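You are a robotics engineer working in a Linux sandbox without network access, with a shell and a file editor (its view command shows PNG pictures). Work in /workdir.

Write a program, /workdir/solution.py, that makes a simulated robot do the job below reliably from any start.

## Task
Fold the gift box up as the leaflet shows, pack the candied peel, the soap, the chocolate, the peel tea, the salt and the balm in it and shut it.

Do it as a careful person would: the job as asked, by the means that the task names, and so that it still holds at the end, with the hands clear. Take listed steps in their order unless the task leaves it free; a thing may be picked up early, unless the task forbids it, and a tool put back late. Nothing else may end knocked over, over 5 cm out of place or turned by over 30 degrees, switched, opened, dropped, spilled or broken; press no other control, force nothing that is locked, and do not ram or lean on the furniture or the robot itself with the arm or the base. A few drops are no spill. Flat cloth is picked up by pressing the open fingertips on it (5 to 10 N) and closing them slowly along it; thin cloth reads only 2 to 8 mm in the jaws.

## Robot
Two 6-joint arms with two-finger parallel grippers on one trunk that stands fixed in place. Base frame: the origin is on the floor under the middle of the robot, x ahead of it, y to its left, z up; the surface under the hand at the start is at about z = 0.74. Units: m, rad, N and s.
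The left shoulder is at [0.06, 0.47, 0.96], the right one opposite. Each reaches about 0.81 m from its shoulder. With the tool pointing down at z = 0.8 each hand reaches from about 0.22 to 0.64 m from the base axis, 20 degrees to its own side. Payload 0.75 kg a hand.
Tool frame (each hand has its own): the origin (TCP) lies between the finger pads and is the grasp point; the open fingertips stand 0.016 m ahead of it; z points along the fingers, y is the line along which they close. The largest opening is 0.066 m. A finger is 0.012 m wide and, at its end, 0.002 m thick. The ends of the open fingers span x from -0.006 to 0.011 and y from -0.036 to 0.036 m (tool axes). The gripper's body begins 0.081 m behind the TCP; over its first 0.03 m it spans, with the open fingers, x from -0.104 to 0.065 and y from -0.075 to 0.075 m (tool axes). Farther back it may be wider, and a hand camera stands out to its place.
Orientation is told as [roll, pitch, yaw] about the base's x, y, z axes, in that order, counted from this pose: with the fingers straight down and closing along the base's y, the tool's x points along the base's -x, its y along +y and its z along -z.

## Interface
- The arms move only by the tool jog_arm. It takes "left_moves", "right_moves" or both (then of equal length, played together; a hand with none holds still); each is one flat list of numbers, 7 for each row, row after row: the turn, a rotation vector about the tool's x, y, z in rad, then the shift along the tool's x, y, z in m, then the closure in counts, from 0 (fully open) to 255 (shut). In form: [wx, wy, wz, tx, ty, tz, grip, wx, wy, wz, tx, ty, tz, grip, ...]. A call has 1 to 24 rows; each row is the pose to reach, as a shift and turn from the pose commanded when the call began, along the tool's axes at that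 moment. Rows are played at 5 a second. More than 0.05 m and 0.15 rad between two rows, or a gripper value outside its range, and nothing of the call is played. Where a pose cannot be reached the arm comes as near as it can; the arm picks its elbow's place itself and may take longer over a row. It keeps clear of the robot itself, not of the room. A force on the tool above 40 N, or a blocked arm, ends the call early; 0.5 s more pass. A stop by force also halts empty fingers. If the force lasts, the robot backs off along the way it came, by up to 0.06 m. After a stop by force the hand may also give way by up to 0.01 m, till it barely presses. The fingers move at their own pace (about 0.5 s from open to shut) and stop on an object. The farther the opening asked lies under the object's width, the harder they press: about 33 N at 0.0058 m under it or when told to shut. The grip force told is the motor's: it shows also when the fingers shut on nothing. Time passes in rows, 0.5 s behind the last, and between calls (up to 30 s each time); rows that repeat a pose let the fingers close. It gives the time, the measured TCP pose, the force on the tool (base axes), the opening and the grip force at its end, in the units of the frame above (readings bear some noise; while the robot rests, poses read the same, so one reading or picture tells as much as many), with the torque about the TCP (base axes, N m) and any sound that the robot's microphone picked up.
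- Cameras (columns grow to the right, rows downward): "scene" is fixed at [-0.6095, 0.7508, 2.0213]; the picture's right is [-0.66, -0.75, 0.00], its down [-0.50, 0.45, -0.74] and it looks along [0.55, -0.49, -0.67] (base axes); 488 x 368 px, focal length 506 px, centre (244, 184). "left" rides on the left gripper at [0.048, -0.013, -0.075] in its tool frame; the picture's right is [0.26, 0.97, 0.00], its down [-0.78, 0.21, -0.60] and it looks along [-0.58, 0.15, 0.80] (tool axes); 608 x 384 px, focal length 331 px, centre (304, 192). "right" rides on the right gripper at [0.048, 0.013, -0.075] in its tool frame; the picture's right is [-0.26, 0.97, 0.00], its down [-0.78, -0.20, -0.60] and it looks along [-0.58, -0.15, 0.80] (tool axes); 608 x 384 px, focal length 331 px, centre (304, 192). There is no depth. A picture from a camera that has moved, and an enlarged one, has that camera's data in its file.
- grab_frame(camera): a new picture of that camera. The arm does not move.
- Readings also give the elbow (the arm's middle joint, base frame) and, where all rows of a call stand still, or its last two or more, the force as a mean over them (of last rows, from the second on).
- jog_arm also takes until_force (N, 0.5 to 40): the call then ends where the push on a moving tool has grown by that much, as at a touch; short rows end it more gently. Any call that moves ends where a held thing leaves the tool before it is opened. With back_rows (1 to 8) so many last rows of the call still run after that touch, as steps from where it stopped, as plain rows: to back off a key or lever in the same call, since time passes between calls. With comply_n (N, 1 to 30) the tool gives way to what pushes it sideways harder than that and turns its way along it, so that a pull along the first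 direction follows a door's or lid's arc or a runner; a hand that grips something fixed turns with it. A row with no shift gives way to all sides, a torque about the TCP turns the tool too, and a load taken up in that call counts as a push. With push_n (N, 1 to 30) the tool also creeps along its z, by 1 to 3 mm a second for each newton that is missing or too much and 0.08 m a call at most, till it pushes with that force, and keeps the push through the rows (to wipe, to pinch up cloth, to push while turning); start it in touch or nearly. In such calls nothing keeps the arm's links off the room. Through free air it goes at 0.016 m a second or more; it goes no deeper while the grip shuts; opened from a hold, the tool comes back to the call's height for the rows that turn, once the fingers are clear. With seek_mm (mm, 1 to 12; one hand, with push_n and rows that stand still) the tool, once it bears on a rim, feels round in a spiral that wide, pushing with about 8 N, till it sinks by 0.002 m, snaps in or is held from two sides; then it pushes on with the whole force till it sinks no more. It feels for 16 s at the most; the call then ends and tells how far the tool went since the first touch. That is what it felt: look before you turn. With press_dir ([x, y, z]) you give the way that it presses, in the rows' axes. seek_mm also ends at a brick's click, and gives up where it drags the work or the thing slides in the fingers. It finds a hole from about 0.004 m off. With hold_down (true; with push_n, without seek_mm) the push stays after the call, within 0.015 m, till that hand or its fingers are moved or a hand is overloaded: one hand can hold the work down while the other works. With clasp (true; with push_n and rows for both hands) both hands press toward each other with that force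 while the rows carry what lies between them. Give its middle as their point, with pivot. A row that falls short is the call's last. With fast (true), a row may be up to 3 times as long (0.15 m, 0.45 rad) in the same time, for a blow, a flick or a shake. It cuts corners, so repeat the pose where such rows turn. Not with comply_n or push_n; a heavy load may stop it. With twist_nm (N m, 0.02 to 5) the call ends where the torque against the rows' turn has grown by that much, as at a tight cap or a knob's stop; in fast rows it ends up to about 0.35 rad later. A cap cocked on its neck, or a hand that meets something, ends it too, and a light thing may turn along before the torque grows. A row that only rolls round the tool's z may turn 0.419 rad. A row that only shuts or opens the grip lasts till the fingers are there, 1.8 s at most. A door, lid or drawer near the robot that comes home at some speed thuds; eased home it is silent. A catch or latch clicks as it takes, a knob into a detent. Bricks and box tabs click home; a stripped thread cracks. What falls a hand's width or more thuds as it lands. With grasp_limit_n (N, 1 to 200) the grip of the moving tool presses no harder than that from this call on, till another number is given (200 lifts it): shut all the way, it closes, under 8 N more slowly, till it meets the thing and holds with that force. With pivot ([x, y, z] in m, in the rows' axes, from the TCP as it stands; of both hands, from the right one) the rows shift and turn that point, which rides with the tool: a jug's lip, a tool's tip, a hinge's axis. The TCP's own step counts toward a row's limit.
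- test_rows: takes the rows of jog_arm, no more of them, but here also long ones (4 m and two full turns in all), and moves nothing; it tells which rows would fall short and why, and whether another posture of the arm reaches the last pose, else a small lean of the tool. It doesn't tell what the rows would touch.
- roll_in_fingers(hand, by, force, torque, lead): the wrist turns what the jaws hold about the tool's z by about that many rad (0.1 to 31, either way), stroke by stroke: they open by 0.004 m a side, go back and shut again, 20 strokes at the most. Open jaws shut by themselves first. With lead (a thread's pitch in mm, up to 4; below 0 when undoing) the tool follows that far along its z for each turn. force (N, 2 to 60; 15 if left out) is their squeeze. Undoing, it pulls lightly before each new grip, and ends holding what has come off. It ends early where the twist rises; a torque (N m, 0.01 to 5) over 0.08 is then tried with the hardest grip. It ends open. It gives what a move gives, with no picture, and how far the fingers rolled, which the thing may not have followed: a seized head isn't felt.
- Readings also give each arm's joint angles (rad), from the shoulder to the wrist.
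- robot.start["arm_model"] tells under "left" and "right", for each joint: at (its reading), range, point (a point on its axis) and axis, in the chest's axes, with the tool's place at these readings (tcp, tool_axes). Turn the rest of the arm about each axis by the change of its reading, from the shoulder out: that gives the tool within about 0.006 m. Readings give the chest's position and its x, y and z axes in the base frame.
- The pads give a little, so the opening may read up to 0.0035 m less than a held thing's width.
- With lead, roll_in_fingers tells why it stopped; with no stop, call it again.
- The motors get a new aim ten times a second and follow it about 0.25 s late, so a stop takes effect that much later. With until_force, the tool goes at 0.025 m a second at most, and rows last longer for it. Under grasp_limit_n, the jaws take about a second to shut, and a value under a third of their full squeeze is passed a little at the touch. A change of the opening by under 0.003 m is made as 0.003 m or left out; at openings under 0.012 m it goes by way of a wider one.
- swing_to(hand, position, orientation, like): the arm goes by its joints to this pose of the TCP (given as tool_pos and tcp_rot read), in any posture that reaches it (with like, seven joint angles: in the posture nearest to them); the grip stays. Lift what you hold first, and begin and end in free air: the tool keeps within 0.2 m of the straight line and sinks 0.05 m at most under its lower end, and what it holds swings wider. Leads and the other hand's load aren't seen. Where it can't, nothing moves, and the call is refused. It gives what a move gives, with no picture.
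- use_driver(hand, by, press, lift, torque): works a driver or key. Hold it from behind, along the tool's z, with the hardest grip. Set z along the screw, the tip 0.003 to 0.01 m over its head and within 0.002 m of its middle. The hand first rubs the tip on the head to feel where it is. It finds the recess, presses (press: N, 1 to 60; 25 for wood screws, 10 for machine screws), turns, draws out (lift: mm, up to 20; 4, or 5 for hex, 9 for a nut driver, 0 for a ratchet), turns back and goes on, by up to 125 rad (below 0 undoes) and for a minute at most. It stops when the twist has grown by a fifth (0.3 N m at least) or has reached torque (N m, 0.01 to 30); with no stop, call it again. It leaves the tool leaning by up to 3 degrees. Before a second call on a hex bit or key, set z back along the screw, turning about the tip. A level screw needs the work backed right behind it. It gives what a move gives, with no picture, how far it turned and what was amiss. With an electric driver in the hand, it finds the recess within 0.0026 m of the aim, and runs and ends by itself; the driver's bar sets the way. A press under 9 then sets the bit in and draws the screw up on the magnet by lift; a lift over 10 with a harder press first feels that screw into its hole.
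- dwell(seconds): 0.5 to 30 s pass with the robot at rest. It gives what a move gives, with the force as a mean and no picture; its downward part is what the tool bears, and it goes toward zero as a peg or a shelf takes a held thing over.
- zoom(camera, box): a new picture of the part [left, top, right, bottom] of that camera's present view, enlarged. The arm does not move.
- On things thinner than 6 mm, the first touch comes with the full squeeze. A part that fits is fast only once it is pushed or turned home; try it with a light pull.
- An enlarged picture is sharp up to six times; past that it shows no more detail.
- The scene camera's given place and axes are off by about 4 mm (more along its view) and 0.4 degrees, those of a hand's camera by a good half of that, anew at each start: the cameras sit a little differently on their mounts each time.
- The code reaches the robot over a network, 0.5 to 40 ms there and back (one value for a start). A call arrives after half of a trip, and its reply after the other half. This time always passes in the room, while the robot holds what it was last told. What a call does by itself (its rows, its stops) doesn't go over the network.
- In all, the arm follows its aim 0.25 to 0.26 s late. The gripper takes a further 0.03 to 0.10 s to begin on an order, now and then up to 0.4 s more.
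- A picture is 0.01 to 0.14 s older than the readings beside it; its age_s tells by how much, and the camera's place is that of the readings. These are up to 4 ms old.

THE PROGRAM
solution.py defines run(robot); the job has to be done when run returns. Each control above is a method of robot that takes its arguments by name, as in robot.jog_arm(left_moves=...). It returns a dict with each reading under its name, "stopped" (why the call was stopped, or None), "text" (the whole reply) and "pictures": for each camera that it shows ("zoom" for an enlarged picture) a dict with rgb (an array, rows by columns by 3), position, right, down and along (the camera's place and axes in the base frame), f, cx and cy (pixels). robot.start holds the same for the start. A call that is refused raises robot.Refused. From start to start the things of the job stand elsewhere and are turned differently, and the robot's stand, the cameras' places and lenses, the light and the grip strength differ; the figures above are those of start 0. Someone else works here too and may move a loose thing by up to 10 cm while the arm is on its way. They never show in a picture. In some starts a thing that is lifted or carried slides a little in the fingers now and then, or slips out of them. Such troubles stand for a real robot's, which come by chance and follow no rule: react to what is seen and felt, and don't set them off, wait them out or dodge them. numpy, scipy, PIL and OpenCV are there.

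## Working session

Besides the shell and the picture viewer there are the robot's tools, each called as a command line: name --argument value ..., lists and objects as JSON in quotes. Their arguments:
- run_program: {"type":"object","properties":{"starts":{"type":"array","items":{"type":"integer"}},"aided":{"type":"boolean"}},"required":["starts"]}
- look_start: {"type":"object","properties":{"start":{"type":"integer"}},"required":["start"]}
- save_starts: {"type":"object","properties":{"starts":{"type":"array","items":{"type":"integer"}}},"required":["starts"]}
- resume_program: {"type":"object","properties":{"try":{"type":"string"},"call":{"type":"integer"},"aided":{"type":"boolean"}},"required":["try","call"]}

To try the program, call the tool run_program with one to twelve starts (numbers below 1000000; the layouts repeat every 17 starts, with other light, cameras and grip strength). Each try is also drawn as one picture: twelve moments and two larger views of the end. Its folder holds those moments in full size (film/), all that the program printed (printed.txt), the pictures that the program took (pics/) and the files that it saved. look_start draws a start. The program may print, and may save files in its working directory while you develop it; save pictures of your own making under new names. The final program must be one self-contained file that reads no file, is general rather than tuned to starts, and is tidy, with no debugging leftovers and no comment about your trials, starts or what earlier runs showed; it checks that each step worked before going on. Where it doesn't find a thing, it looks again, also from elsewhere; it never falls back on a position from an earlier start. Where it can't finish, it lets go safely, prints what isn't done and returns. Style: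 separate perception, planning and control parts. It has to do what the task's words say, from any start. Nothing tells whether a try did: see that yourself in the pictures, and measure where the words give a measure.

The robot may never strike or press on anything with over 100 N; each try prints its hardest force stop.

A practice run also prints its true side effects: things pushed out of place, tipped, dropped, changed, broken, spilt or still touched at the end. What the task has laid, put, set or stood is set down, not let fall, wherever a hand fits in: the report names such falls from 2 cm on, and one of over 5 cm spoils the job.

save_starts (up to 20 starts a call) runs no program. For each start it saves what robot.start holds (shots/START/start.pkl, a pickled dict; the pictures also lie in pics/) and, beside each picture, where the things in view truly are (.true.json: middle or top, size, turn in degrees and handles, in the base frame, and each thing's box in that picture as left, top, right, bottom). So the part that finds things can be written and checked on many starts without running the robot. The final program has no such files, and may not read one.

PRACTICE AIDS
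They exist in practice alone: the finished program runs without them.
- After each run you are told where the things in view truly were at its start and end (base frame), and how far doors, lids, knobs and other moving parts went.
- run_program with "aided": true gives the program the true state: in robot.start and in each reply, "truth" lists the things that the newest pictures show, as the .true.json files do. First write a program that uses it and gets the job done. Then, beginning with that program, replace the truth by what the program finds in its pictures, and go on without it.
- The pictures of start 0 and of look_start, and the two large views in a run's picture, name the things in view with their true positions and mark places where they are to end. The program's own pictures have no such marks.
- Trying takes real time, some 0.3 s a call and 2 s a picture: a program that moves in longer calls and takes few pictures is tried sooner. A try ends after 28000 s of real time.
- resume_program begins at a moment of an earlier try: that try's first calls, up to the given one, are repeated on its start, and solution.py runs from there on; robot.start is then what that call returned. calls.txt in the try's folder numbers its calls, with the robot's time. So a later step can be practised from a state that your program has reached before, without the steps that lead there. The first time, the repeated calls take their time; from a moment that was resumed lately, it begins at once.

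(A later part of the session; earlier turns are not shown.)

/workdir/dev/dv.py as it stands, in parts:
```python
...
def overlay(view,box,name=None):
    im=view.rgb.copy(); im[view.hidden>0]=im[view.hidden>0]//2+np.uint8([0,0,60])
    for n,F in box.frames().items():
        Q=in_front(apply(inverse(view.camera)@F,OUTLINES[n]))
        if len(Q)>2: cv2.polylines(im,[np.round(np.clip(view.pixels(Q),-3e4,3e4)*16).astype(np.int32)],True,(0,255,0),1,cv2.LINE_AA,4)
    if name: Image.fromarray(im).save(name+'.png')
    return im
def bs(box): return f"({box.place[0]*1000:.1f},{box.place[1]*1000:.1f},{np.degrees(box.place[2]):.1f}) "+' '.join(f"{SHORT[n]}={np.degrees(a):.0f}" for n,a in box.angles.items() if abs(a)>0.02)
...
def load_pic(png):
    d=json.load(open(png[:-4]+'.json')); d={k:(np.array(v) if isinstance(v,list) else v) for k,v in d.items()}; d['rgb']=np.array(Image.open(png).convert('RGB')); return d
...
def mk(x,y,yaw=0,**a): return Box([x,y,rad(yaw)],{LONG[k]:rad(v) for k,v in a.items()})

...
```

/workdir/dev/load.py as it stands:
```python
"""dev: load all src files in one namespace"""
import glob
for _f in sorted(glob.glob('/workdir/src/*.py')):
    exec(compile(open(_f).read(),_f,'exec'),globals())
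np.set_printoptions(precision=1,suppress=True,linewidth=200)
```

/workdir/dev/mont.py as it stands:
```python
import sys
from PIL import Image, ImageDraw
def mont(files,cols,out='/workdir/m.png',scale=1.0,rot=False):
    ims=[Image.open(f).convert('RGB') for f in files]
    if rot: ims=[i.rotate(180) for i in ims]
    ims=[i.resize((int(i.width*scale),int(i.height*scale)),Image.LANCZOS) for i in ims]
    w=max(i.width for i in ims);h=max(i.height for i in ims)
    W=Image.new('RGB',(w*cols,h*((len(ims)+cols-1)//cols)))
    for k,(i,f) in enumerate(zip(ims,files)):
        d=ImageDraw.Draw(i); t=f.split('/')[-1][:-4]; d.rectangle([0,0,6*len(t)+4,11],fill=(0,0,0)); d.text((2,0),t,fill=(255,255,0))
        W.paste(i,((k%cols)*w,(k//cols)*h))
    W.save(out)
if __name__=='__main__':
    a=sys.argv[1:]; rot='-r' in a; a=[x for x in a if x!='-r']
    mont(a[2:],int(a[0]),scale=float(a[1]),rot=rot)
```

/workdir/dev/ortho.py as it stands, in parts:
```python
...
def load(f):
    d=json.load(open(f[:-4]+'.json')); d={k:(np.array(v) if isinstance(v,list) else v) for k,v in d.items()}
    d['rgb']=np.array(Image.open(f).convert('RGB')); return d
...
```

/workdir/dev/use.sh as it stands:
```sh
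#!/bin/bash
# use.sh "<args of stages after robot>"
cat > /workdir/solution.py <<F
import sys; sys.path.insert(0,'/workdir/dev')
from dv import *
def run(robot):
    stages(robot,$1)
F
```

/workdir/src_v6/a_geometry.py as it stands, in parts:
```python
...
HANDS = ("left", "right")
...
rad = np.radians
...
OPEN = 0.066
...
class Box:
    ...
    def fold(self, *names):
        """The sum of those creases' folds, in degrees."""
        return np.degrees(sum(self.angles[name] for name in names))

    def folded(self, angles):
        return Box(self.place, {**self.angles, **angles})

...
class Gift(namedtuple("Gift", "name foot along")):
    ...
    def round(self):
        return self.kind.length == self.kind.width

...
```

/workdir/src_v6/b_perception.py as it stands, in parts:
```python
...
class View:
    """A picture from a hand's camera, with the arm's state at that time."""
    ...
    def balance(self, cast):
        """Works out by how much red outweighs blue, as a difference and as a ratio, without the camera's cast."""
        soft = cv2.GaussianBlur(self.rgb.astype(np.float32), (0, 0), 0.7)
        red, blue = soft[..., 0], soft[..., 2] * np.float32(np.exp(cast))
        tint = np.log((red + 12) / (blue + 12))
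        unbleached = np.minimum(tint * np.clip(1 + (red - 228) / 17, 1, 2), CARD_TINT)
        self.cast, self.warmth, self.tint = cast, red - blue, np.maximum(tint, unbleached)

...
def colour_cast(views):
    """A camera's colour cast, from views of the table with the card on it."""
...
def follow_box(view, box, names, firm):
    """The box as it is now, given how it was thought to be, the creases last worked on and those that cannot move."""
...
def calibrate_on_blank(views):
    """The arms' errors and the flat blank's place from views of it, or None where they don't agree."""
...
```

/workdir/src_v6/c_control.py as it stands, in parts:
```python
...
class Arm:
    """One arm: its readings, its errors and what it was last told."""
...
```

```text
truly, at the start (base frame, m): gift box middle [0.419, 0.076, 0.741], turned -19.0 degrees; candied peel middle [0.336, -0.234, 0.749], turned -115.0 degrees; gift box inside top [0.42, 0.078, 0.743], turned -19.0 degrees; soap middle [0.477, -0.219, 0.749], turned -124.0 degrees; chocolate middle [0.555, -0.181, 0.748], turned -68.0 degrees; peel tea middle [0.368, -0.338, 0.749], turned -103.0 degrees; salt middle [0.475, -0.369, 0.749], turned -107.0 degrees; balm middle [0.556, -0.395, 0.748], turned -84.0 degrees; gift box left front ear middle [0.267, 0.015, 0.741], turned to -0.0 degrees (shut 90.0, open 0.0); gift box left side middle [0.302, 0.117, 0.741], turned to 0.0 degrees (shut 90.0, open 0.0); gift box front wall middle [0.384, -0.027, 0.741], turned to -0.0 degrees (shut 90.0, open 0.0); gift box wall top middle [0.374, -0.056, 0.741], turned to -0.0 degrees (shut 90.0, open 0.0); gift box inner wall middle [0.364, -0.085, 0.741], turned to -0.0 degrees (shut 90.0, open 0.0); gift box left back ear middle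 [0.337, 0.219, 0.741], turned to 0.0 degrees (shut 90.0, open 0.0); gift box back wall middle [0.455, 0.18, 0.741], turned to -0.0 degrees (shut 90.0, open 0.0); gift box right front ear middle [0.501, -0.066, 0.741], turned to -0.0 degrees (shut 90.0, open 0.0)
truly, at the end (base frame, m): gift box middle [0.358, -0.022, 0.741], turned 0.0 degrees; candied peel middle [0.415, -0.049, 0.752], turned -178.0 degrees; gift box inside top [0.358, -0.021, 0.743], turned 0.0 degrees; soap middle [0.305, -0.049, 0.752], turned -179.0 degrees; chocolate middle [0.358, 0.012, 0.751], turned 0.0 degrees; peel tea middle [0.416, 0.007, 0.752], turned -97.0 degrees; salt middle [0.304, 0.007, 0.752], turned -119.0 degrees; gift box wall top middle [0.358, -0.101, 0.797], turned to 78.4 degrees (shut 90.0, open 0.0); gift box front wall middle [0.358, -0.104, 0.769], turned to 89.6 degrees (shut 90.0, open 0.0); gift box inner wall middle [0.358, -0.097, 0.771], turned to 100.7 degrees (shut 90.0, open 0.0); gift box back wall middle [0.358, 0.06, 0.769], turned to 87.8 degrees (shut 90.0, open 0.0); gift box left back ear middle [0.291, 0.056, 0.769], turned to 89.8 degrees (shut 90.0, open 0.0); gift box right back ear middle [0.425, 0.056, 0.769], turned to 89.6 degrees (shut 90.0, open 0.0); gift box lid middle [0.358, -0.015, 0.794], turned to 93.7 degrees (shut 90.0, open 0.0); gift box left side middle [0.261, -0.022, 0.769], turned to 89.5 degrees (shut 90.0, open 0.0); gift box right lid wing middle [0.45, -0.018, 0.773], turned to 90.1 degrees (shut 90.0, open 0.0)
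truly, parts that move: gift box left front ear turns from 90 (shut) to 0 (open) degrees: -0 at the start, -25.6 to 156.2 on the way, 89.6 at the end; gift box left side turns from 90 (shut) to 0 (open) degrees: 0 at the start, 0 to 146.9 on the way, 89.5 at the end; gift box front wall turns from 90 (shut) to 0 (open) degrees: -0 at the start, -2.9 to 90.6 on the way, 89.6 at the end; gift box wall top turns from 90 (shut) to 0 (open) degrees: -0 at the start, -0.2 to 80.1 on the way, 78.4 at the end; gift box inner wall turns from 90 (shut) to 0 (open) degrees: -0 at the start, -0 to 134.6 on the way, 100.7 at the end; gift box left back ear turns from 90 (shut) to 0 (open) degrees: 0 at the start, -25.9 to 155.6 on the way, 89.8 at the end; gift box back wall turns from 90 (shut) to 0 (open) degrees: -0 at the start, -0.9 to 90.5 on the way, 87.8 at the end; gift box right front ear turns from 90 (shut) to 0 (open) degrees: -0 at the start, -40 to 155.7 on the way, 89.6 at the end
The box is folded, packed and shut.

start 310: the program ran to its end; ended at 1635 s after 1027 calls; force stops 0; side effects: none; picture: runs/109_start310/film.png
truly, at the start (base frame, m): gift box middle [0.423, 0.055, 0.741], turned 22.0 degrees; candied peel middle [0.307, -0.187, 0.749], turned -95.0 degrees; gift box inside top [0.422, 0.057, 0.743], turned 22.0 degrees; soap middle [0.443, -0.245, 0.749], turned -67.0 degrees; chocolate middle [0.544, -0.182, 0.748], turned -108.0 degrees; peel tea middle [0.328, -0.365, 0.749], turned -91.0 degrees; salt middle [0.472, -0.332, 0.749], turned -110.0 degrees; balm middle [0.607, -0.383, 0.748], turned -98.0 degrees; gift box left front ear middle [0.347, -0.091, 0.741], turned to -0.0 degrees (shut 90.0, open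 0.0); gift box inner wall middle [0.486, -0.103, 0.741], turned to -0.0 degrees (shut 90.0, open 0.0); gift box left side middle [0.307, 0.009, 0.741], turned to 0.0 degrees (shut 90.0, open 0.0); gift box wall top middle [0.475, -0.075, 0.741], turned to -0.0 degrees (shut 90.0, open 0.0); gift box left back ear middle [0.267, 0.109, 0.741], turned to 0.0 degrees (shut 90.0, open 0.0); gift box front wall middle [0.463, -0.046, 0.741], turned to -0.0 degrees (shut 90.0, open 0.0); gift box back wall middle [0.382, 0.157, 0.741], turned to -0.0 degrees (shut 90.0, open 0.0); gift box left lid wing middle [0.237, 0.215, 0.741], turned to 0.0 degrees (shut 90.0, open 0.0)
truly, at the end (base frame, m): gift box middle [0.357, -0.02, 0.741], turned -1.0 degrees; candied peel middle [0.416, -0.046, 0.752], turned 179.0 degrees; gift box inside top [0.357, -0.018, 0.743], turned -1.0 degrees; soap middle [0.301, -0.046, 0.752], turned 179.0 degrees; chocolate middle [0.36, 0.012, 0.751], turned 179.0 degrees; peel tea middle [0.417, 0.012, 0.752], turned -54.0 degrees; salt middle [0.302, 0.01, 0.752], turned -129.0 degrees; gift box wall top middle [0.355, -0.098, 0.797], turned to 79.9 degrees (shut 90.0, open 0.0); gift box front wall middle [0.355, -0.102, 0.769], turned to 89.6 degrees (shut 90.0, open 0.0); gift box inner wall middle [0.355, -0.095, 0.771], turned to 99.3 degrees (shut 90.0, open 0.0); gift box back wall middle [0.358, 0.063, 0.769], turned to 87.8 degrees (shut 90.0, open 0.0); gift box left back ear middle [0.291, 0.06, 0.769], turned to 89.8 degrees (shut 90.0, open 0.0); gift box right back ear middle [0.426, 0.057, 0.769], turned to 89.7 degrees (shut 90.0, open 0.0); gift box lid middle [0.357, -0.013, 0.794], turned to 94.3 degrees (shut 90.0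, open 0.0); gift box left side middle [0.26, -0.018, 0.769], turned to 89.6 degrees (shut 90.0, open 0.0); gift box right side middle [0.454, -0.022, 0.769], turned to 89.6 degrees (shut 90.0, open 0.0)
truly, parts that move: gift box left front ear turns from 90 (shut) to 0 (open) degrees: -0 at the start, -27.8 to 155.5 on the way, 89.6 at the end; gift box inner wall turns from 90 (shut) to 0 (open) degrees: -0 at the start, -0 to 130.7 on the way, 99.3 at the end; gift box left side turns from 90 (shut) to 0 (open) degrees: 0 at the start, 0 to 148 on the way, 89.6 at the end; gift box wall top turns from 90 (shut) to 0 (open) degrees: -0 at the start, -0.3 to 81.5 on the way, 79.9 at the end; gift box left back ear turns from 90 (shut) to 0 (open) degrees: 0 at the start, -27.8 to 155.9 on the way, 89.8 at the end; gift box front wall turns from 90 (shut) to 0 (open) degrees: -0 at the start, -3.1 to 90.6 on the way, 89.6 at the end; gift box back wall turns from 90 (shut) to 0 (open) degrees: -0 at the start, -1.1 to 90.5 on the way, 87.8 at the end; gift box left lid wing turns from 90 (shut) to 0 (open) degrees: 0 at the start, 0 to 154.7 on the way, 90.8 at the end
The box is folded, packed and shut.

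start 311: the program ran to its end; ended at 1695 s after 1064 calls; force stops 0; side effects: none; picture: runs/109_start311/film.png
truly, at the start (base frame, m): gift box middle [0.437, 0.055, 0.741], turned -17.0 degrees; candied peel middle [0.417, -0.326, 0.749], turned -83.0 degrees; gift box inside top [0.437, 0.056, 0.743], turned -17.0 degrees; soap middle [0.416, -0.241, 0.749], turned -87.0 degrees; peel tea middle [0.304, -0.327, 0.749], turned -110.0 degrees; salt middle [0.482, -0.343, 0.749], turned -89.0 degrees; balm middle [0.474, -0.428, 0.748], turned -95.0 degrees; gift box left front ear middle [0.286, -0.011, 0.741], turned to -0.0 degrees (shut 90.0, open 0.0); gift box left side middle [0.318, 0.092, 0.741], turned to 0.0 degrees (shut 90.0, open 0.0); gift box front wall middle [0.404, -0.049, 0.741], turned to -0.0 degrees (shut 90.0, open 0.0); gift box wall top middle [0.395, -0.079, 0.741], turned to -0.0 degrees (shut 90.0, open 0.0); gift box inner wall middle [0.386, -0.108, 0.741], turned to -0.0 degrees (shut 90.0, open 0.0); gift box left back ear middle [0.351, 0.195, 0.741], turned to 0.0 degrees (shut 90.0, open 0.0); gift box right front ear middle [0.523, -0.085, 0.741], turned to -0.0 degrees (shut 90.0, open 0.0); gift box back wall middle [0.469, 0.159, 0.741], turned to -0.0 degrees (shut 90.0, open 0.0); gift box right side middle [0.555, 0.018, 0.741], turned to 0.0 degrees (shut 90.0, open 0.0)
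truly, at the end (base frame, m): gift box middle [0.359, -0.012, 0.741], turned -1.0 degrees; candied peel middle [0.413, -0.039, 0.752], turned -179.0 degrees; gift box inside top [0.36, -0.011, 0.743], turned -1.0 degrees; soap middle [0.306, -0.041, 0.752], turned 180.0 degrees; chocolate middle [0.359, 0.02, 0.751], turned 179.0 degrees; peel tea middle [0.422, 0.019, 0.752], turned -82.0 degrees; salt middle [0.307, 0.018, 0.752], turned -105.0 degrees; gift box wall top middle [0.358, -0.091, 0.797], turned to 78.9 degrees (shut 90.0, open 0.0); gift box front wall middle [0.358, -0.094, 0.769], turned to 89.6 degrees (shut 90.0, open 0.0); gift box inner wall middle [0.358, -0.087, 0.771], turned to 100.2 degrees (shut 90.0, open 0.0); gift box back wall middle [0.361, 0.07, 0.769], turned to 87.8 degrees (shut 90.0, open 0.0); gift box left back ear middle [0.293, 0.067, 0.769], turned to 89.7 degrees (shut 90.0, open 0.0); gift box right back ear middle [0.428, 0.065, 0.769], turned to 89.6 degrees (shut 90.0, open 0.0); gift box lid middle [0.36, -0.005, 0.795], turned to 93.7 degrees (shut 90.0, open 0.0); gift box left side middle [0.263, -0.011, 0.769], turned to 89.5 degrees (shut 90.0, open 0.0); gift box right side middle [0.456, -0.014, 0.769], turned to 89.5 degrees (shut 90.0, open 0.0)
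truly, parts that move: gift box left front ear turns from 90 (shut) to 0 (open) degrees: -0 at the start, -23.8 to 155.1 on the way, 89.6 at the end; gift box left side turns from 90 (shut) to 0 (open) degrees: 0 at the start, 0 to 146.3 on the way, 89.5 at the end; gift box front wall turns from 90 (shut) to 0 (open) degrees: -0 at the start, -2.5 to 90.6 on the way, 89.6 at the end; gift box wall top turns from 90 (shut) to 0 (open) degrees: -0 at the start, -0.2 to 80.6 on the way, 78.9 at the end; gift box inner wall turns from 90 (shut) to 0 (open) degrees: -0 at the start, -0 to 133.3 on the way, 100.2 at the end; gift box left back ear turns from 90 (shut) to 0 (open) degrees: 0 at the start, -24 to 155.1 on the way, 89.7 at the end; gift box right front ear turns from 90 (shut) to 0 (open) degrees: -0 at the start, -34.6 to 153.3 on the way, 89.6 at the end; gift box back wall turns from 90 (shut) to 0 (open) degrees: -0 at the start, -0.8 to 90.5 on the way, 87.8 at the end
The box is folded, packed and shut.
```

```bash
cd /workdir; for n in 304 308; do echo == $n; tail -62 runs/109_start$n/calls.txt | awk '{printf "%s:%s:%s ",$1,$2,substr($4,1,4)}'; echo; ls runs/109_start$n/pics/*.png | tail -7 | xargs -n1 basename | tr '\n' ' '; echo; done; python3 dev/mont.py 3 0.7 $(ls runs/109_start304/pics/*.png | tail -5 | head -3) $(ls runs/109_start308/pics/*.png | tail -5 | head -3)
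```

```text
== 304
368:585.0:jog_ 369:586.1:jog_ 370:586.9:jog_ 371:587.6:jog_ 372:588.4:jog_ 373:589.2:jog_ 374:591.8:jog_ 375:593.1:jog_ 376:594.5:jog_ 377:595.4:jog_ 378:596.8:jog_ 379:598.1:jog_ 380:599.5:jog_ 381:604.7:jog_ 382:605.7:dwel 383:605.8:grab 384:608.1:jog_ 385:608.9:jog_ 386:610.4:jog_ 387:612.0:jog_ 388:615.6:jog_ 389:616.5:jog_ 390:617.3:jog_ 391:618.0:jog_ 392:618.8:jog_ 393:619.5:jog_ 394:620.3:jog_ 395:621.4:jog_ 396:622.2:jog_ 397:622.9:jog_ 398:623.7:jog_ 399:626.4:jog_ 400:627.8:jog_ 401:629.1:jog_ 402:630.3:jog_ 403:631.6:jog_ 404:633.0:jog_ 405:634.4:jog_ 406:639.5:jog_ 407:640.6:dwel 408:640.6:grab 409:643.1:jog_ 410:643.9:jog_ 411:645.2:jog_ 412:646.6:jog_ 413:650.1:jog_ 414:651.1:jog_ 415:651.8:jog_ 416:652.6:jog_ 417:653.7:jog_ 418:656.3:jog_ 419:657.6:jog_ 420:659.0:jog_ 421:660.1:jog_ 422:661.5:jog_ 423:662.9:jog_ 424:664.2:jog_ 425:669.4:jog_ 426:670.4:dwel 427:670.5:grab 428:672.0:jog_ 429:673.3:jog_ 
332_left.png 358_left.png 380_left.png 405_left.png 430_left.png 456_left.png 476_left.png 
== 308
323:520.4:jog_ 324:521.6:jog_ 325:522.3:jog_ 326:523.1:jog_ 327:523.9:jog_ 328:524.6:jog_ 329:526.6:jog_ 330:527.9:jog_ 331:529.3:jog_ 332:530.2:jog_ 333:531.5:jog_ 334:532.9:jog_ 335:534.2:jog_ 336:539.5:jog_ 337:540.5:dwel 338:540.5:grab 339:542.8:jog_ 340:543.5:jog_ 341:544.9:jog_ 342:546.4:jog_ 343:550.2:jog_ 344:551.1:jog_ 345:551.9:jog_ 346:553.0:jog_ 347:553.7:jog_ 348:554.5:jog_ 349:555.2:jog_ 350:556.0:jog_ 351:557.9:jog_ 352:559.2:jog_ 353:560.6:jog_ 354:561.5:jog_ 355:562.9:jog_ 356:564.2:jog_ 357:565.5:jog_ 358:570.9:jog_ 359:571.9:dwel 360:572.0:grab 361:574.2:jog_ 362:575.0:jog_ 363:576.5:jog_ 364:577.9:jog_ 365:581.6:jog_ 366:582.6:jog_ 367:583.3:jog_ 368:584.5:jog_ 369:585.2:jog_ 370:585.9:jog_ 371:586.7:jog_ 372:587.4:jog_ 373:589.4:jog_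 374:590.7:jog_ 375:592.0:jog_ 376:593.0:jog_ 377:594.3:jog_ 378:595.6:jog_ 379:597.0:jog_ 380:602.2:jog_ 381:603.2:dwel 382:603.2:grab 383:604.7:jog_ 384:606.0:jog_ 
286_left.png 312_left.png 334_left.png 359_left.png 383_left.png 406_left.png 429_left.png 
```

View /workdir/m.png

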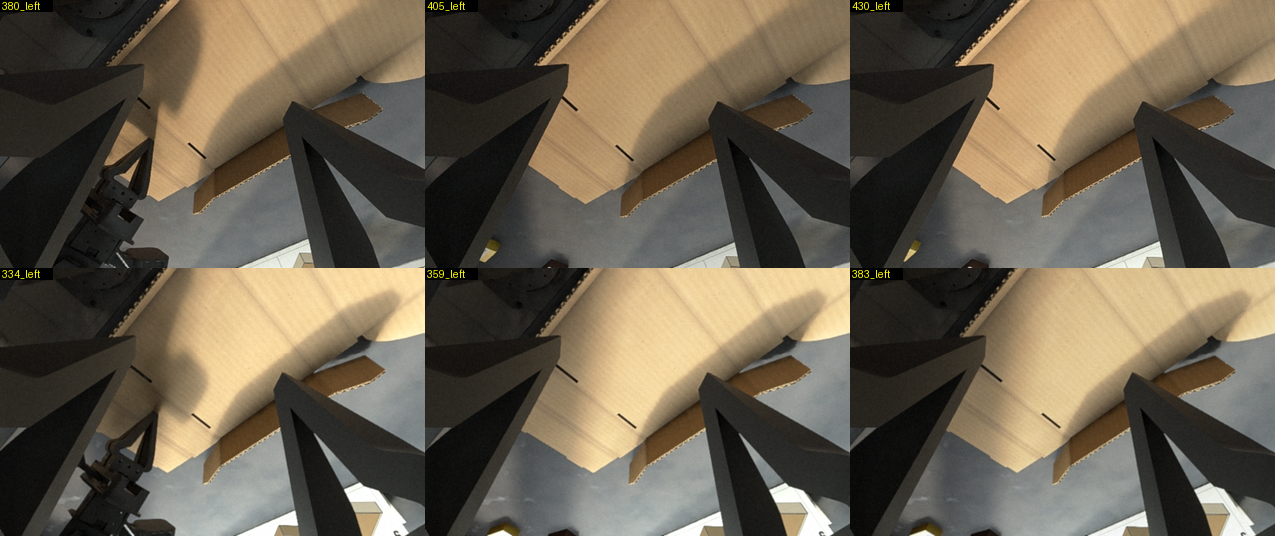

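```bash
cd /workdir && dev/use.sh "None,'fold_ears'" && for n in 214 215 216 217 218 219 220 221 222 223; do grep -E "\] (left|right) side:" runs/104_start$n/log.txt | sed -E 's/ (RS|RBE|RFE|FW|WT|IW|RW|LW|FLAP|BW|LID)=[-0-9.]+//g; s/ +/ /g; s/box \[.*t[0-9]//' | cut -c1-130 | tail -1; done; python3 dev/mont.py 3 0.7 $(for n in 303 305 309 310 311 300; do ls runs/109_start$n/pics/*right.png | sort -V | tail -3 | head -1; done)
```

```text
[311] right side: (365.9,212.0,0.3) LS=88 LBE=-12 LFE=-12 sh=0.97 |  LS=87.4 LBE=-10.9 LFE=-10.7
[314] right side: (368.5,211.2,0.3) LS=88 LBE=-12 LFE=-12 sh=0.94 |  LS=88 LBE=-12.8 LFE=-12.7
[321] right side: (366.1,207.0,2.7) LS=89 LBE=-12 LFE=-12 sh=0.92 |  LS=88.5 LBE=-13.1 LFE=-12.9
[306] right side: (354.9,208.8,3.8) LS=89 LBE=-12 LFE=-12 sh=0.95 |  LS=87.9 LBE=-12.7 LFE=-12.7
[279] right side: (363.4,204.2,2.8) LS=89 LBE=-12 LFE=-12 sh=0.94 |  LS=88.8 LBE=-14.9 LFE=-14.6
[348] right side: (364.4,209.2,0.1) LS=88 LBE=-12 LFE=-12 sh=0.96 |  LS=86.8 LBE=-9.3 LFE=-9.2
[301] right side: (366.3,209.9,0.4) LS=87 LBE=-12 LFE=-12 sh=0.96 |  LS=86.7 LBE=-8.7 LFE=-8.6
[302] right side: (359.1,207.2,2.2) LS=89 LBE=-12 LFE=-12 sh=0.95 |  LS=88 LBE=-12.7 LFE=-12.6
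[277] right side: (363.7,207.5,2.4) LS=88 LBE=-12 LFE=-12 sh=0.96 |  LS=88.1 LBE=-12.6 LFE=-12.5
[236] right side: (368.5,203.8,2.8) LS=88 LBE=-12 LFE=-12 sh=0.97 |  LS=87.5 LBE=-11.5 LFE=-11.3
```

View /workdir/m.png

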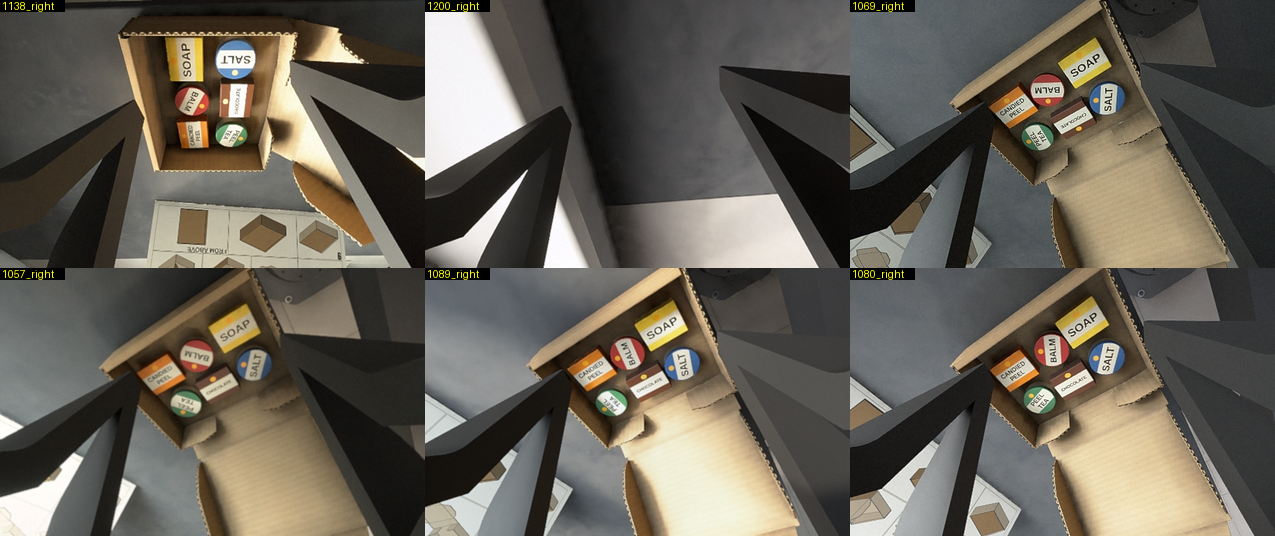

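run_program --starts '[304,308]' --aided true

```text
start 304: the program ran to its end; ended at 700 s after 412 calls; force stops 0; side effects: none; picture: runs/110_start304/film.png
truly, at the start (base frame, m): gift box middle [0.409, 0.053, 0.741], turned -34.0 degrees; candied peel middle [0.326, -0.24, 0.749], turned -54.0 degrees; gift box inside top [0.41, 0.054, 0.743], turned -34.0 degrees; soap middle [0.411, -0.225, 0.749], turned -84.0 degrees; chocolate middle [0.552, -0.191, 0.748], turned -80.0 degrees; peel tea middle [0.384, -0.332, 0.749], turned -71.0 degrees; salt middle [0.457, -0.362, 0.749], turned -79.0 degrees; balm middle [0.539, -0.351, 0.748], turned -91.0 degrees; gift box front wall middle [0.347, -0.038, 0.741], turned to -0.0 degrees (shut 90.0, open 0.0); gift box wall top middle [0.33, -0.063, 0.741], turned to -0.0 degrees (shut 90.0, open 0.0); gift box left front ear middle [0.246, 0.033, 0.741], turned to -0.0 degrees (shut 90.0, open 0.0); gift box left side middle [0.306, 0.122, 0.741], turned to 0.0 degrees (shut 90.0, open 0.0); gift box inner wall middle [0.313, -0.088, 0.741], turned to -0.0 degrees (shut 90.0, open 0.0); gift box right front ear middle [0.451, -0.106, 0.741], turned to -0.0 degrees (shut 90.0, open 0.0); gift box right side middle [0.511, -0.017, 0.741], turned to 0.0 degrees (shut 90.0, open 0.0); gift box back wall middle [0.47, 0.143, 0.741], turned to -0.0 degrees (shut 90.0, open 0.0)
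truly, at the end (base frame, m): gift box middle [0.355, 0.211, 0.742], turned 2.0 degrees; candied peel middle [0.326, -0.24, 0.749], turned -54.0 degrees; gift box inside top [0.355, 0.212, 0.743], turned 2.0 degrees; soap middle [0.411, -0.225, 0.749], turned -84.0 degrees; chocolate middle [0.552, -0.191, 0.748], turned -80.0 degrees; peel tea middle [0.384, -0.332, 0.749], turned -71.0 degrees; salt middle [0.457, -0.362, 0.749], turned -79.0 degrees; balm middle [0.539, -0.351, 0.748], turned -91.0 degrees; gift box left back ear middle [0.284, 0.288, 0.77], turned to 86.8 degrees (shut 90.0, open 0.0); gift box left side middle [0.258, 0.207, 0.769], turned to 88.1 degrees (shut 90.0, open 0.0); gift box right back ear middle [0.42, 0.293, 0.77], turned to 87.0 degrees (shut 90.0, open 0.0); gift box back wall middle [0.351, 0.32, 0.741], turned to 0.0 degrees (shut 90.0, open 0.0); gift box left front ear middle [0.29, 0.128, 0.77], turned to 87.2 degrees (shut 90.0, open 0.0); gift box right side middle [0.452, 0.214, 0.769], turned to 88.5 degrees (shut 90.0, open 0.0); gift box right front ear middle [0.426, 0.134, 0.77], turned to 87.0 degrees (shut 90.0, open 0.0); gift box front wall middle [0.359, 0.101, 0.742], turned to 0.0 degrees (shut 90.0, open 0.0)
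truly, parts that move: gift box front wall turns from 90 (shut) to 0 (open) degrees: -0 at the start, -1.6 to 0.3 on the way, 0 at the end; gift box wall top turns from 90 (shut) to 0 (open) degrees: -0 at the start, -0.2 to 0.5 on the way, -0.2 at the end; gift box left front ear turns from 90 (shut) to 0 (open) degrees: -0 at the start, -25.5 to 155.1 on the way, 87.2 at the end; gift box left side turns from 90 (shut) to 0 (open) degrees: 0 at the start, 0 to 147 on the way, 88.1 at the end; gift box inner wall turns from 90 (shut) to 0 (open) degrees: -0 at the start, -0 to 0.9 on the way, 0.1 at the end; gift box right front ear turns from 90 (shut) to 0 (open) degrees: -0 at the start, -44.4 to 151.8 on the way, 87 at the end; gift box right side turns from 90 (shut) to 0 (open) degrees: 0 at the start, 0 to 152.2 on the way, 88.5 at the end; gift box back wall turns from 90 (shut) to 0 (open) degrees: -0 at the start, -0.5 to 0.1 on the way, 0 at the end

start 308: the program ran to its end; ended at 621 s after 375 calls; force stops 0; side effects: none; picture: runs/110_start308/film.png
truly, at the start (base frame, m): gift box middle [0.44, 0.025, 0.741], turned -17.0 degrees; candied peel middle [0.309, -0.199, 0.749], turned -111.0 degrees; gift box inside top [0.44, 0.027, 0.743], turned -17.0 degrees; soap middle [0.463, -0.271, 0.749], turned -102.0 degrees; chocolate middle [0.562, -0.198, 0.748], turned -105.0 degrees; peel tea middle [0.315, -0.298, 0.749], turned -112.0 degrees; salt middle [0.437, -0.386, 0.749], turned -81.0 degrees; balm middle [0.535, -0.369, 0.748], turned -60.0 degrees; gift box left side middle [0.321, 0.061, 0.741], turned to 0.0 degrees (shut 90.0, open 0.0); gift box left front ear middle [0.29, -0.042, 0.741], turned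 to -0.0 degrees (shut 90.0, open 0.0); gift box front wall middle [0.409, -0.079, 0.741], turned to -0.0 degrees (shut 90.0, open 0.0); gift box wall top middle [0.4, -0.109, 0.741], turned to -0.0 degrees (shut 90.0, open 0.0); gift box inner wall middle [0.391, -0.138, 0.741], turned to -0.0 degrees (shut 90.0, open 0.0); gift box left back ear middle [0.352, 0.164, 0.741], turned to 0.0 degrees (shut 90.0, open 0.0); gift box back wall middle [0.471, 0.13, 0.741], turned to -0.0 degrees (shut 90.0, open 0.0); gift box right side middle [0.559, -0.01, 0.741], turned to 0.0 degrees (shut 90.0, open 0.0)
truly, at the end (base frame, m): gift box middle [0.369, 0.206, 0.742], turned 3.0 degrees; candied peel middle [0.309, -0.199, 0.749], turned -111.0 degrees; gift box inside top [0.368, 0.208, 0.743], turned 3.0 degrees; soap middle [0.463, -0.271, 0.749], turned -102.0 degrees; chocolate middle [0.562, -0.198, 0.748], turned -105.0 degrees; peel tea middle [0.315, -0.298, 0.749], turned -112.0 degrees; salt middle [0.437, -0.386, 0.749], turned -81.0 degrees; balm middle [0.535, -0.369, 0.748], turned -60.0 degrees; gift box left back ear middle [0.297, 0.283, 0.77], turned to 86.8 degrees (shut 90.0, open 0.0); gift box left side middle [0.272, 0.201, 0.769], turned to 88.8 degrees (shut 90.0, open 0.0); gift box right back ear middle [0.432, 0.29, 0.769], turned to 86.4 degrees (shut 90.0, open 0.0); gift box back wall middle [0.363, 0.316, 0.741], turned to 0.0 degrees (shut 90.0, open 0.0); gift box left front ear middle [0.305, 0.123, 0.77], turned to 86.9 degrees (shut 90.0, open 0.0); gift box right side middle [0.465, 0.212, 0.769], turned to 89.1 degrees (shut 90.0, open 0.0); gift box right front ear middle [0.44, 0.13, 0.77], turned to 87.0 degrees (shut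 90.0, open 0.0); gift box front wall middle [0.374, 0.097, 0.742], turned to -0.1 degrees (shut 90.0, open 0.0)
truly, parts that move: gift box left side turns from 90 (shut) to 0 (open) degrees: 0 at the start, 0 to 147.9 on the way, 88.8 at the end; gift box left front ear turns from 90 (shut) to 0 (open) degrees: -0 at the start, -27.8 to 155.6 on the way, 86.9 at the end; gift box front wall turns from 90 (shut) to 0 (open) degrees: -0 at the start, -2 to 0.2 on the way, -0.1 at the end; gift box wall top turns from 90 (shut) to 0 (open) degrees: -0 at the start, -0.2 to 0.6 on the way, -0.1 at the end; gift box inner wall turns from 90 (shut) to 0 (open) degrees: -0 at the start, -0 to 1 on the way, 0.2 at the end; gift box left back ear turns from 90 (shut) to 0 (open) degrees: 0 at the start, -27.8 to 154.8 on the way, 86.8 at the end; gift box back wall turns from 90 (shut) to 0 (open) degrees: -0 at the start, -0.4 to 0.5 on the way, 0 at the end; gift box right side turns from 90 (shut) to 0 (open) degrees: 0 at the start, 0 to 151.6 on the way, 89.1 at the end
```

```bash
cd /workdir/dev && cat > rp.py <<'EOF'
"""offline replay helpers for runs of the built file"""
from dv import *
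import glob
def pics(run): return sorted(glob.glob(f'/workdir/runs/{run}/pics/*.png'),key=lambda f:int(os.path.basename(f).split('_')[0]))
def setup(run):
    st=pickle.load(open('/workdir/shots/0/start.pkl','rb')); arms={h:Arm(h,st) for h in HANDS}
    fs=[x for x in pics(run) if not os.path.basename(x).startswith('000')]
    views=[]
    for h in HANDS:
        a=arms[h]; vs=[View(load_pic(x),h,a.told_mount,OPEN,a.errors) for x in fs[:14] if h in os.path.basename(x)]
        a.cast=colour_cast(vs); [v.balance(a.cast) for v in vs]; views+=vs
    err,box=calibrate_on_blank(views)
    def view(f):
        h='left' if 'left' in os.path.basename(f) else 'right'
        return View(load_pic(f),h,arms[h].told_mount,OPEN,err[h],arms[h].cast)
    return view,fs[14:],err,box
EOF
cat > an_ear.py <<'EOF'
from rp import *
for run,pl in (('109_start304',(0.366,0.217,0)),('109_start308',(0.363,0.209,3))):
    view,fs,err,box=setup(run); print(run,bs(box),np.degrees(err['left'].zeros))
    box=mk(*pl,LS=87,RS=78,LBE=-12,LFE=-12)
    for f,names in zip(fs[-6:],(['left side','left back ear','left front ear'],['right side','right back ear','right front ear'],*[['left back ear']]*4)):
        if names[0]=='right side': box=box.folded({'right side':rad(87),'right back ear':rad(-12),'right front ear':rad(-12)})
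        v=view(f); box,a=follow_box(v,box,names,()); print(os.path.basename(f),bs(box),round(a.share,2)); overlay(v,box,'/tmp/e'+run[-3:]+os.path.basename(f)[:3])
EOF
python3 an_ear.py; cd ..; python3 dev/mont.py 3 0.7 $(ls /tmp/e304*.png | head -3) $(ls /tmp/e308*.png | head -3)
```

```text
109_start304 (411.7,54.7,-33.8)  [-1.1 -0.5  0.1  2.1  0.   1.4]
358_left.png (366.5,211.3,0.2) RS=71 LS=87 LBE=-12 LFE=-12 0.88
380_left.png (365.8,211.9,0.2) RS=90 LS=87 RBE=-18 LBE=-12 RFE=-18 LFE=-12 0.9
405_left.png (366.8,214.4,0.1) RS=90 LS=87 RBE=-18 LBE=-12 RFE=-18 LFE=-12 0.98
430_left.png (367.2,215.5,0.1) RS=90 LS=87 RBE=-18 LBE=-12 RFE=-18 LFE=-12 0.96
456_left.png (367.3,216.6,0.1) RS=90 LS=87 RBE=-18 LBE=-12 RFE=-18 LFE=-12 0.97
476_left.png (367.7,218.1,0.2) RS=90 LS=87 RBE=-18 LBE=-12 RFE=-18 LFE=-12 0.98
109_start308 (438.1,24.0,-16.8)  [ 1.  -0.1  0.  -2.   0.1  2.8]
312_left.png (359.9,200.8,2.4) RS=80 LS=88 LBE=-12 LFE=-12 0.82
334_left.png (359.4,201.1,2.5) RS=92 LS=88 RBE=-22 LBE=-12 RFE=-22 LFE=-12 0.89
359_left.png (360.3,202.5,2.4) RS=92 LS=88 RBE=-22 LBE=-12 RFE=-21 LFE=-12 0.97
383_left.png (360.6,204.8,2.5) RS=92 LS=88 RBE=-22 LBE=-12 RFE=-21 LFE=-12 0.96
406_left.png (360.7,206.2,2.4) RS=91 LS=88 RBE=-22 LBE=-12 RFE=-21 LFE=-12 0.96
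429_left.png (361.0,207.2,2.5) RS=91 LS=88 RBE=-22 LBE=-12 RFE=-21 LFE=-12 0.95
```

View /workdir/m.png

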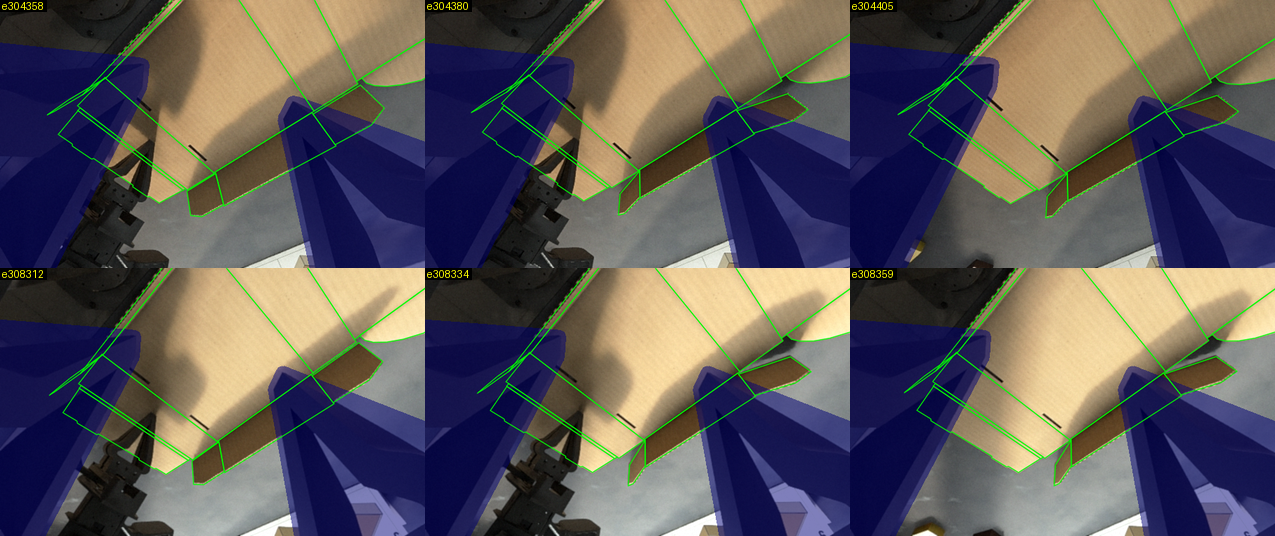

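```bash
cd /workdir/dev && cat > an_ear.py <<'EOF'
from rp import *
rng=np.random.default_rng(1)
for run,pl,rs in (('109_start304',(0.3665,0.2113,0.2),71),('109_start308',(0.36,0.2008,2.4),80)):
    view,fs,err,box=setup(run); v=view(fs[-6]); out=[]
    for k in range(30):
        box=mk(*(np.array(pl)+rng.normal(size=3)*(0.003,0.003,0.7)),LS=87,RS=rs+rng.normal()*2,LBE=-12,LFE=-12)
        b,a=follow_box(v,box,['left side','left back ear','left front ear'],()); out.append(round(b.fold('left back ear')))
    print(run,out)
EOF
python3 an_ear.py; grep -h -E "\] (left|right) side:" ../runs/*/log.txt | sed -E 's/ sh=.*//' | grep -o -E "L[BF]E=-?[0-9]+" | sort | uniq -c | sort -rn | head -12 | tr '\n' ' '
```

```text
109_start304 [-12, -12, -12, -12, -12, -12, -12, -12, -12, -12, -12, -12, -12, -12, -12, -12, -12, -12, -12, -12, -12, -12, -12, -12, -12, -12, -12, -12, -12, -12]
109_start308 [-12, -12, -12, -12, -12, -12, -12, -12, -12, -12, -12, -12, -12, -12, -12, -12, -12, -12, -12, -12, -12, -12, -12, -12, -12, -12, -12, -12, -12, -12]
     75 LFE=-12      75 LBE=-12       2 LFE=-45       2 LBE=-45 
```

```bash
cd /workdir && sed -n '336,356p' runs/109_start304/calls.txt | awk '{printf "%s:%s:%s ",$1,$2,substr($4,1,4)}'; echo; sed -n '290,312p' runs/109_start308/calls.txt | awk '{printf "%s:%s:%s ",$1,$2,substr($4,1,4)}'; cat > solution.py <<'EOF'
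def run(robot):
    s=robot.start; print({k:s[k] for k in ('left_tool_pos','left_tcp_rot','left_grip_width','left_gripper_force')})
    r=robot.grab_frame(camera='left'); print([(t['name'],t['centre']) for t in r['truth'] if 'left back' in t['name']])
EOF
```

```text
336:539.8:jog_ 337:541.3:jog_ 338:542.5:jog_ 339:543.8:jog_ 340:545.4:jog_ 341:548.9:jog_ 342:549.9:jog_ 343:550.6:jog_ 344:551.4:jog_ 345:552.5:jog_ 346:553.3:jog_ 347:554.0:jog_ 348:554.8:jog_ 349:555.5:jog_ 350:558.1:jog_ 351:559.4:jog_ 352:560.9:jog_ 353:562.0:jog_ 354:563.4:jog_ 355:564.8:jog_ 356:566.1:jog_ 
290:473.8:jog_ 291:474.8:dwel 292:474.8:grab 293:477.1:jog_ 294:478.7:jog_ 295:479.8:jog_ 296:481.4:jog_ 297:482.7:jog_ 298:486.5:jog_ 299:487.4:jog_ 300:488.1:jog_ 301:489.3:jog_ 302:490.0:jog_ 303:490.8:jog_ 304:491.5:jog_ 305:492.2:jog_ 306:494.2:jog_ 307:495.5:jog_ 308:496.9:jog_ 309:497.8:jog_ 310:499.2:jog_ 311:500.5:jog_ 312:501.8:jog_ 
```

resume_program --try "109_start304" --call 350 --aided true

```text
start 304: the program ran to its end; ended at 558 s after 1 calls; force stops 0; side effects: gift box inner is still touched; picture: runs/111_start304/film.png
truly, at the start (base frame, m): gift box middle [0.409, 0.053, 0.741], turned -34.0 degrees; candied peel middle [0.326, -0.24, 0.749], turned -54.0 degrees; gift box inside top [0.41, 0.054, 0.743], turned -34.0 degrees; soap middle [0.411, -0.225, 0.749], turned -84.0 degrees; chocolate middle [0.552, -0.191, 0.748], turned -80.0 degrees; peel tea middle [0.384, -0.332, 0.749], turned -71.0 degrees; salt middle [0.457, -0.362, 0.749], turned -79.0 degrees; balm middle [0.539, -0.351, 0.748], turned -91.0 degrees; gift box front wall middle [0.347, -0.038, 0.741], turned to -0.0 degrees (shut 90.0, open 0.0); gift box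 wall top middle [0.33, -0.063, 0.741], turned to -0.0 degrees (shut 90.0, open 0.0); gift box left front ear middle [0.246, 0.033, 0.741], turned to -0.0 degrees (shut 90.0, open 0.0); gift box left side middle [0.306, 0.122, 0.741], turned to 0.0 degrees (shut 90.0, open 0.0); gift box inner wall middle [0.313, -0.088, 0.741], turned to -0.0 degrees (shut 90.0, open 0.0); gift box right front ear middle [0.451, -0.106, 0.741], turned to -0.0 degrees (shut 90.0, open 0.0); gift box right side middle [0.511, -0.017, 0.741], turned to 0.0 degrees (shut 90.0, open 0.0); gift box back wall middle [0.47, 0.143, 0.741], turned to -0.0 degrees (shut 90.0, open 0.0)
truly, at the end (base frame, m): gift box middle [0.365, 0.213, 0.742], turned 0.0 degrees; gift box inside top [0.365, 0.214, 0.743], turned 0.0 degrees; soap middle [0.411, -0.225, 0.749], turned -84.0 degrees; chocolate middle [0.552, -0.191, 0.748], turned -80.0 degrees; peel tea middle [0.384, -0.332, 0.749], turned -71.0 degrees; salt middle [0.457, -0.362, 0.749], turned -79.0 degrees; balm middle [0.539, -0.351, 0.748], turned -91.0 degrees; gift box left back ear middle [0.264, 0.321, 0.769], turned to -7.3 degrees (shut 90.0, open 0.0); gift box inner wall middle [0.364, 0.042, 0.741], turned to 0.1 degrees (shut 90.0, open 0.0); gift box wall top middle [0.364, 0.072, 0.741], turned to -0.0 degrees (shut 90.0, open 0.0); gift box left front ear middle [0.262, 0.106, 0.769], turned to -8.9 degrees (shut 90.0, open 0.0); gift box front wall middle [0.364, 0.103, 0.742], turned to -0.0 degrees (shut 90.0, open 0.0); gift box left lid wing middle [0.253, 0.43, 0.742], turned to 0.0 degrees (shut 90.0, open 0.0); gift box back wall middle [0.366, 0.322, 0.742], turned to -0.0 degrees (shut 90.0, open 0.0); gift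 box lid middle [0.366, 0.426, 0.742], turned to 0.0 degrees (shut 90.0, open 0.0); gift box right front ear middle [0.47, 0.106, 0.769], turned to -17.2 degrees (shut 90.0, open 0.0)
truly, parts that move: gift box front wall turns from 90 (shut) to 0 (open) degrees: -0 at the start, -0 to 0.3 on the way, -0 at the end; gift box wall top turns from 90 (shut) to 0 (open) degrees: -0 at the start, -0 to 0.1 on the way, -0 at the end; gift box left front ear turns from 90 (shut) to 0 (open) degrees: -0 at the start, -21.4 to -0 on the way, -8.9 at the end; gift box left side turns from 90 (shut) to 0 (open) degrees: 0 at the start, 0 to 145.4 on the way, 86.7 at the end; gift box inner wall turns from 90 (shut) to 0 (open) degrees: -0 at the start, -0 to 0.1 on the way, 0.1 at the end; gift box right front ear turns from 90 (shut) to 0 (open) degrees: -0 at the start, -36.1 to 0.3 on the way, -17.2 at the end; gift box right side turns from 90 (shut) to 0 (open) degrees: 0 at the start, 0 to 150.1 on the way, 89.2 at the end; gift box back wall turns from 90 (shut) to 0 (open) degrees: -0 at the start, -0 to 0.1 on the way, -0 at the end
{'left_tool_pos': [0.2339, 0.3229, 0.7883], 'left_tcp_rot': [-0.019, -0.021, 1.871], 'left_grip_width': 0.0, 'left_gripper_force': 15.8}
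[('gift box left back ear', [0.264, 0.321, 0.769])]
```

resume_program --try "109_start308" --call 306 --aided true

```text
start 308: the program ran to its end; ended at 494 s after 1 calls; force stops 0; side effects: gift box inner is still touched; picture: runs/112_start308/film.png
truly, at the start (base frame, m): gift box middle [0.44, 0.025, 0.741], turned -17.0 degrees; candied peel middle [0.309, -0.199, 0.749], turned -111.0 degrees; gift box inside top [0.44, 0.027, 0.743], turned -17.0 degrees; soap middle [0.463, -0.271, 0.749], turned -102.0 degrees; chocolate middle [0.562, -0.198, 0.748], turned -105.0 degrees; peel tea middle [0.315, -0.298, 0.749], turned -112.0 degrees; salt middle [0.437, -0.386, 0.749], turned -81.0 degrees; balm middle [0.535, -0.369, 0.748], turned -60.0 degrees; gift box left side middle [0.321, 0.061, 0.741], turned to 0.0 degrees (shut 90.0, open 0.0); gift box left front ear middle [0.29, -0.042, 0.741], turned to -0.0 degrees (shut 90.0, open 0.0); gift box front wall middle [0.409, -0.079, 0.741], turned to -0.0 degrees (shut 90.0, open 0.0); gift box wall top middle [0.4, -0.109, 0.741], turned to -0.0 degrees (shut 90.0, open 0.0); gift box inner wall middle [0.391, -0.138, 0.741], turned to -0.0 degrees (shut 90.0, open 0.0); gift box left back ear middle [0.352, 0.164, 0.741], turned to 0.0 degrees (shut 90.0, open 0.0); gift box back wall middle [0.471, 0.13, 0.741], turned to -0.0 degrees (shut 90.0, open 0.0); gift box right side middle [0.559, -0.01, 0.741], turned to 0.0 degrees (shut 90.0, open 0.0)
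truly, at the end (base frame, m): gift box middle [0.362, 0.203, 0.742], turned 3.0 degrees; candied peel middle [0.309, -0.199, 0.749], turned -111.0 degrees; gift box inside top [0.362, 0.205, 0.743], turned 3.0 degrees; soap middle [0.463, -0.271, 0.749], turned -102.0 degrees; chocolate middle [0.562, -0.198, 0.748], turned -105.0 degrees; peel tea middle [0.315, -0.298, 0.749], turned -112.0 degrees; balm middle [0.535, -0.369, 0.748], turned -60.0 degrees; gift box left back ear middle [0.255, 0.306, 0.769], turned to -8.9 degrees (shut 90.0, open 0.0); gift box inner wall middle [0.37, 0.033, 0.741], turned to 0.0 degrees (shut 90.0, open 0.0); gift box wall top middle [0.369, 0.063, 0.741], turned to -0.0 degrees (shut 90.0, open 0.0); gift box left front ear middle [0.264, 0.092, 0.769], turned to -11.8 degrees (shut 90.0, open 0.0); gift box front wall middle [0.367, 0.094, 0.742], turned to -0.0 degrees (shut 90.0, open 0.0); gift box left side middle [0.265, 0.199, 0.769], turned to 87.7 degrees (shut 90.0, open 0.0); gift box left lid wing middle [0.239, 0.415, 0.742], turned to 0.0 degrees (shut 90.0, open 0.0); gift box back wall middle [0.357, 0.312, 0.742], turned to 0.0 degrees (shut 90.0, open 0.0); gift box lid middle [0.352, 0.416, 0.742], turned to -0.0 degrees (shut 90.0, open 0.0)
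truly, parts that move: gift box left side turns from 90 (shut) to 0 (open) degrees: 0 at the start, 0 to 147.1 on the way, 87.7 at the end; gift box left front ear turns from 90 (shut) to 0 (open) degrees: -0 at the start, -26.3 to -0 on the way, -11.8 at the end; gift box front wall turns from 90 (shut) to 0 (open) degrees: -0 at the start, -0 to 0.1 on the way, -0 at the end; gift box wall top turns from 90 (shut) to 0 (open) degrees: -0 at the start, -0 to 0.2 on the way, -0 at the end; gift box inner wall turns from 90 (shut) to 0 (open) degrees: -0 at the start, -0 to 0.2 on the way, 0 at the end; gift box left back ear turns from 90 (shut) to 0 (open) degrees: 0 at the start, -26.6 to 0 on the way, -8.9 at the end; gift box back wall turns from 90 (shut) to 0 (open) degrees: -0 at the start, -0 to 0.1 on the way, 0 at the end; gift box right side turns from 90 (shut) to 0 (open) degrees: 0 at the start, 0 to 152 on the way, 90.2 at the end
{'left_tool_pos': [0.2256, 0.3072, 0.7948], 'left_tcp_rot': [0.012, 0.013, 1.998], 'left_grip_width': 0.0, 'left_gripper_force': 17.1}
[('gift box left back ear', [0.255, 0.306, 0.769])]
```

```bash
cd /workdir && python3 dev/mont.py 2 0.9 $(ls runs/111_start304/pics/*left.png | tail -1) $(ls runs/112_start308/pics/*left.png | tail -1)
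```

```text
(no output)
```

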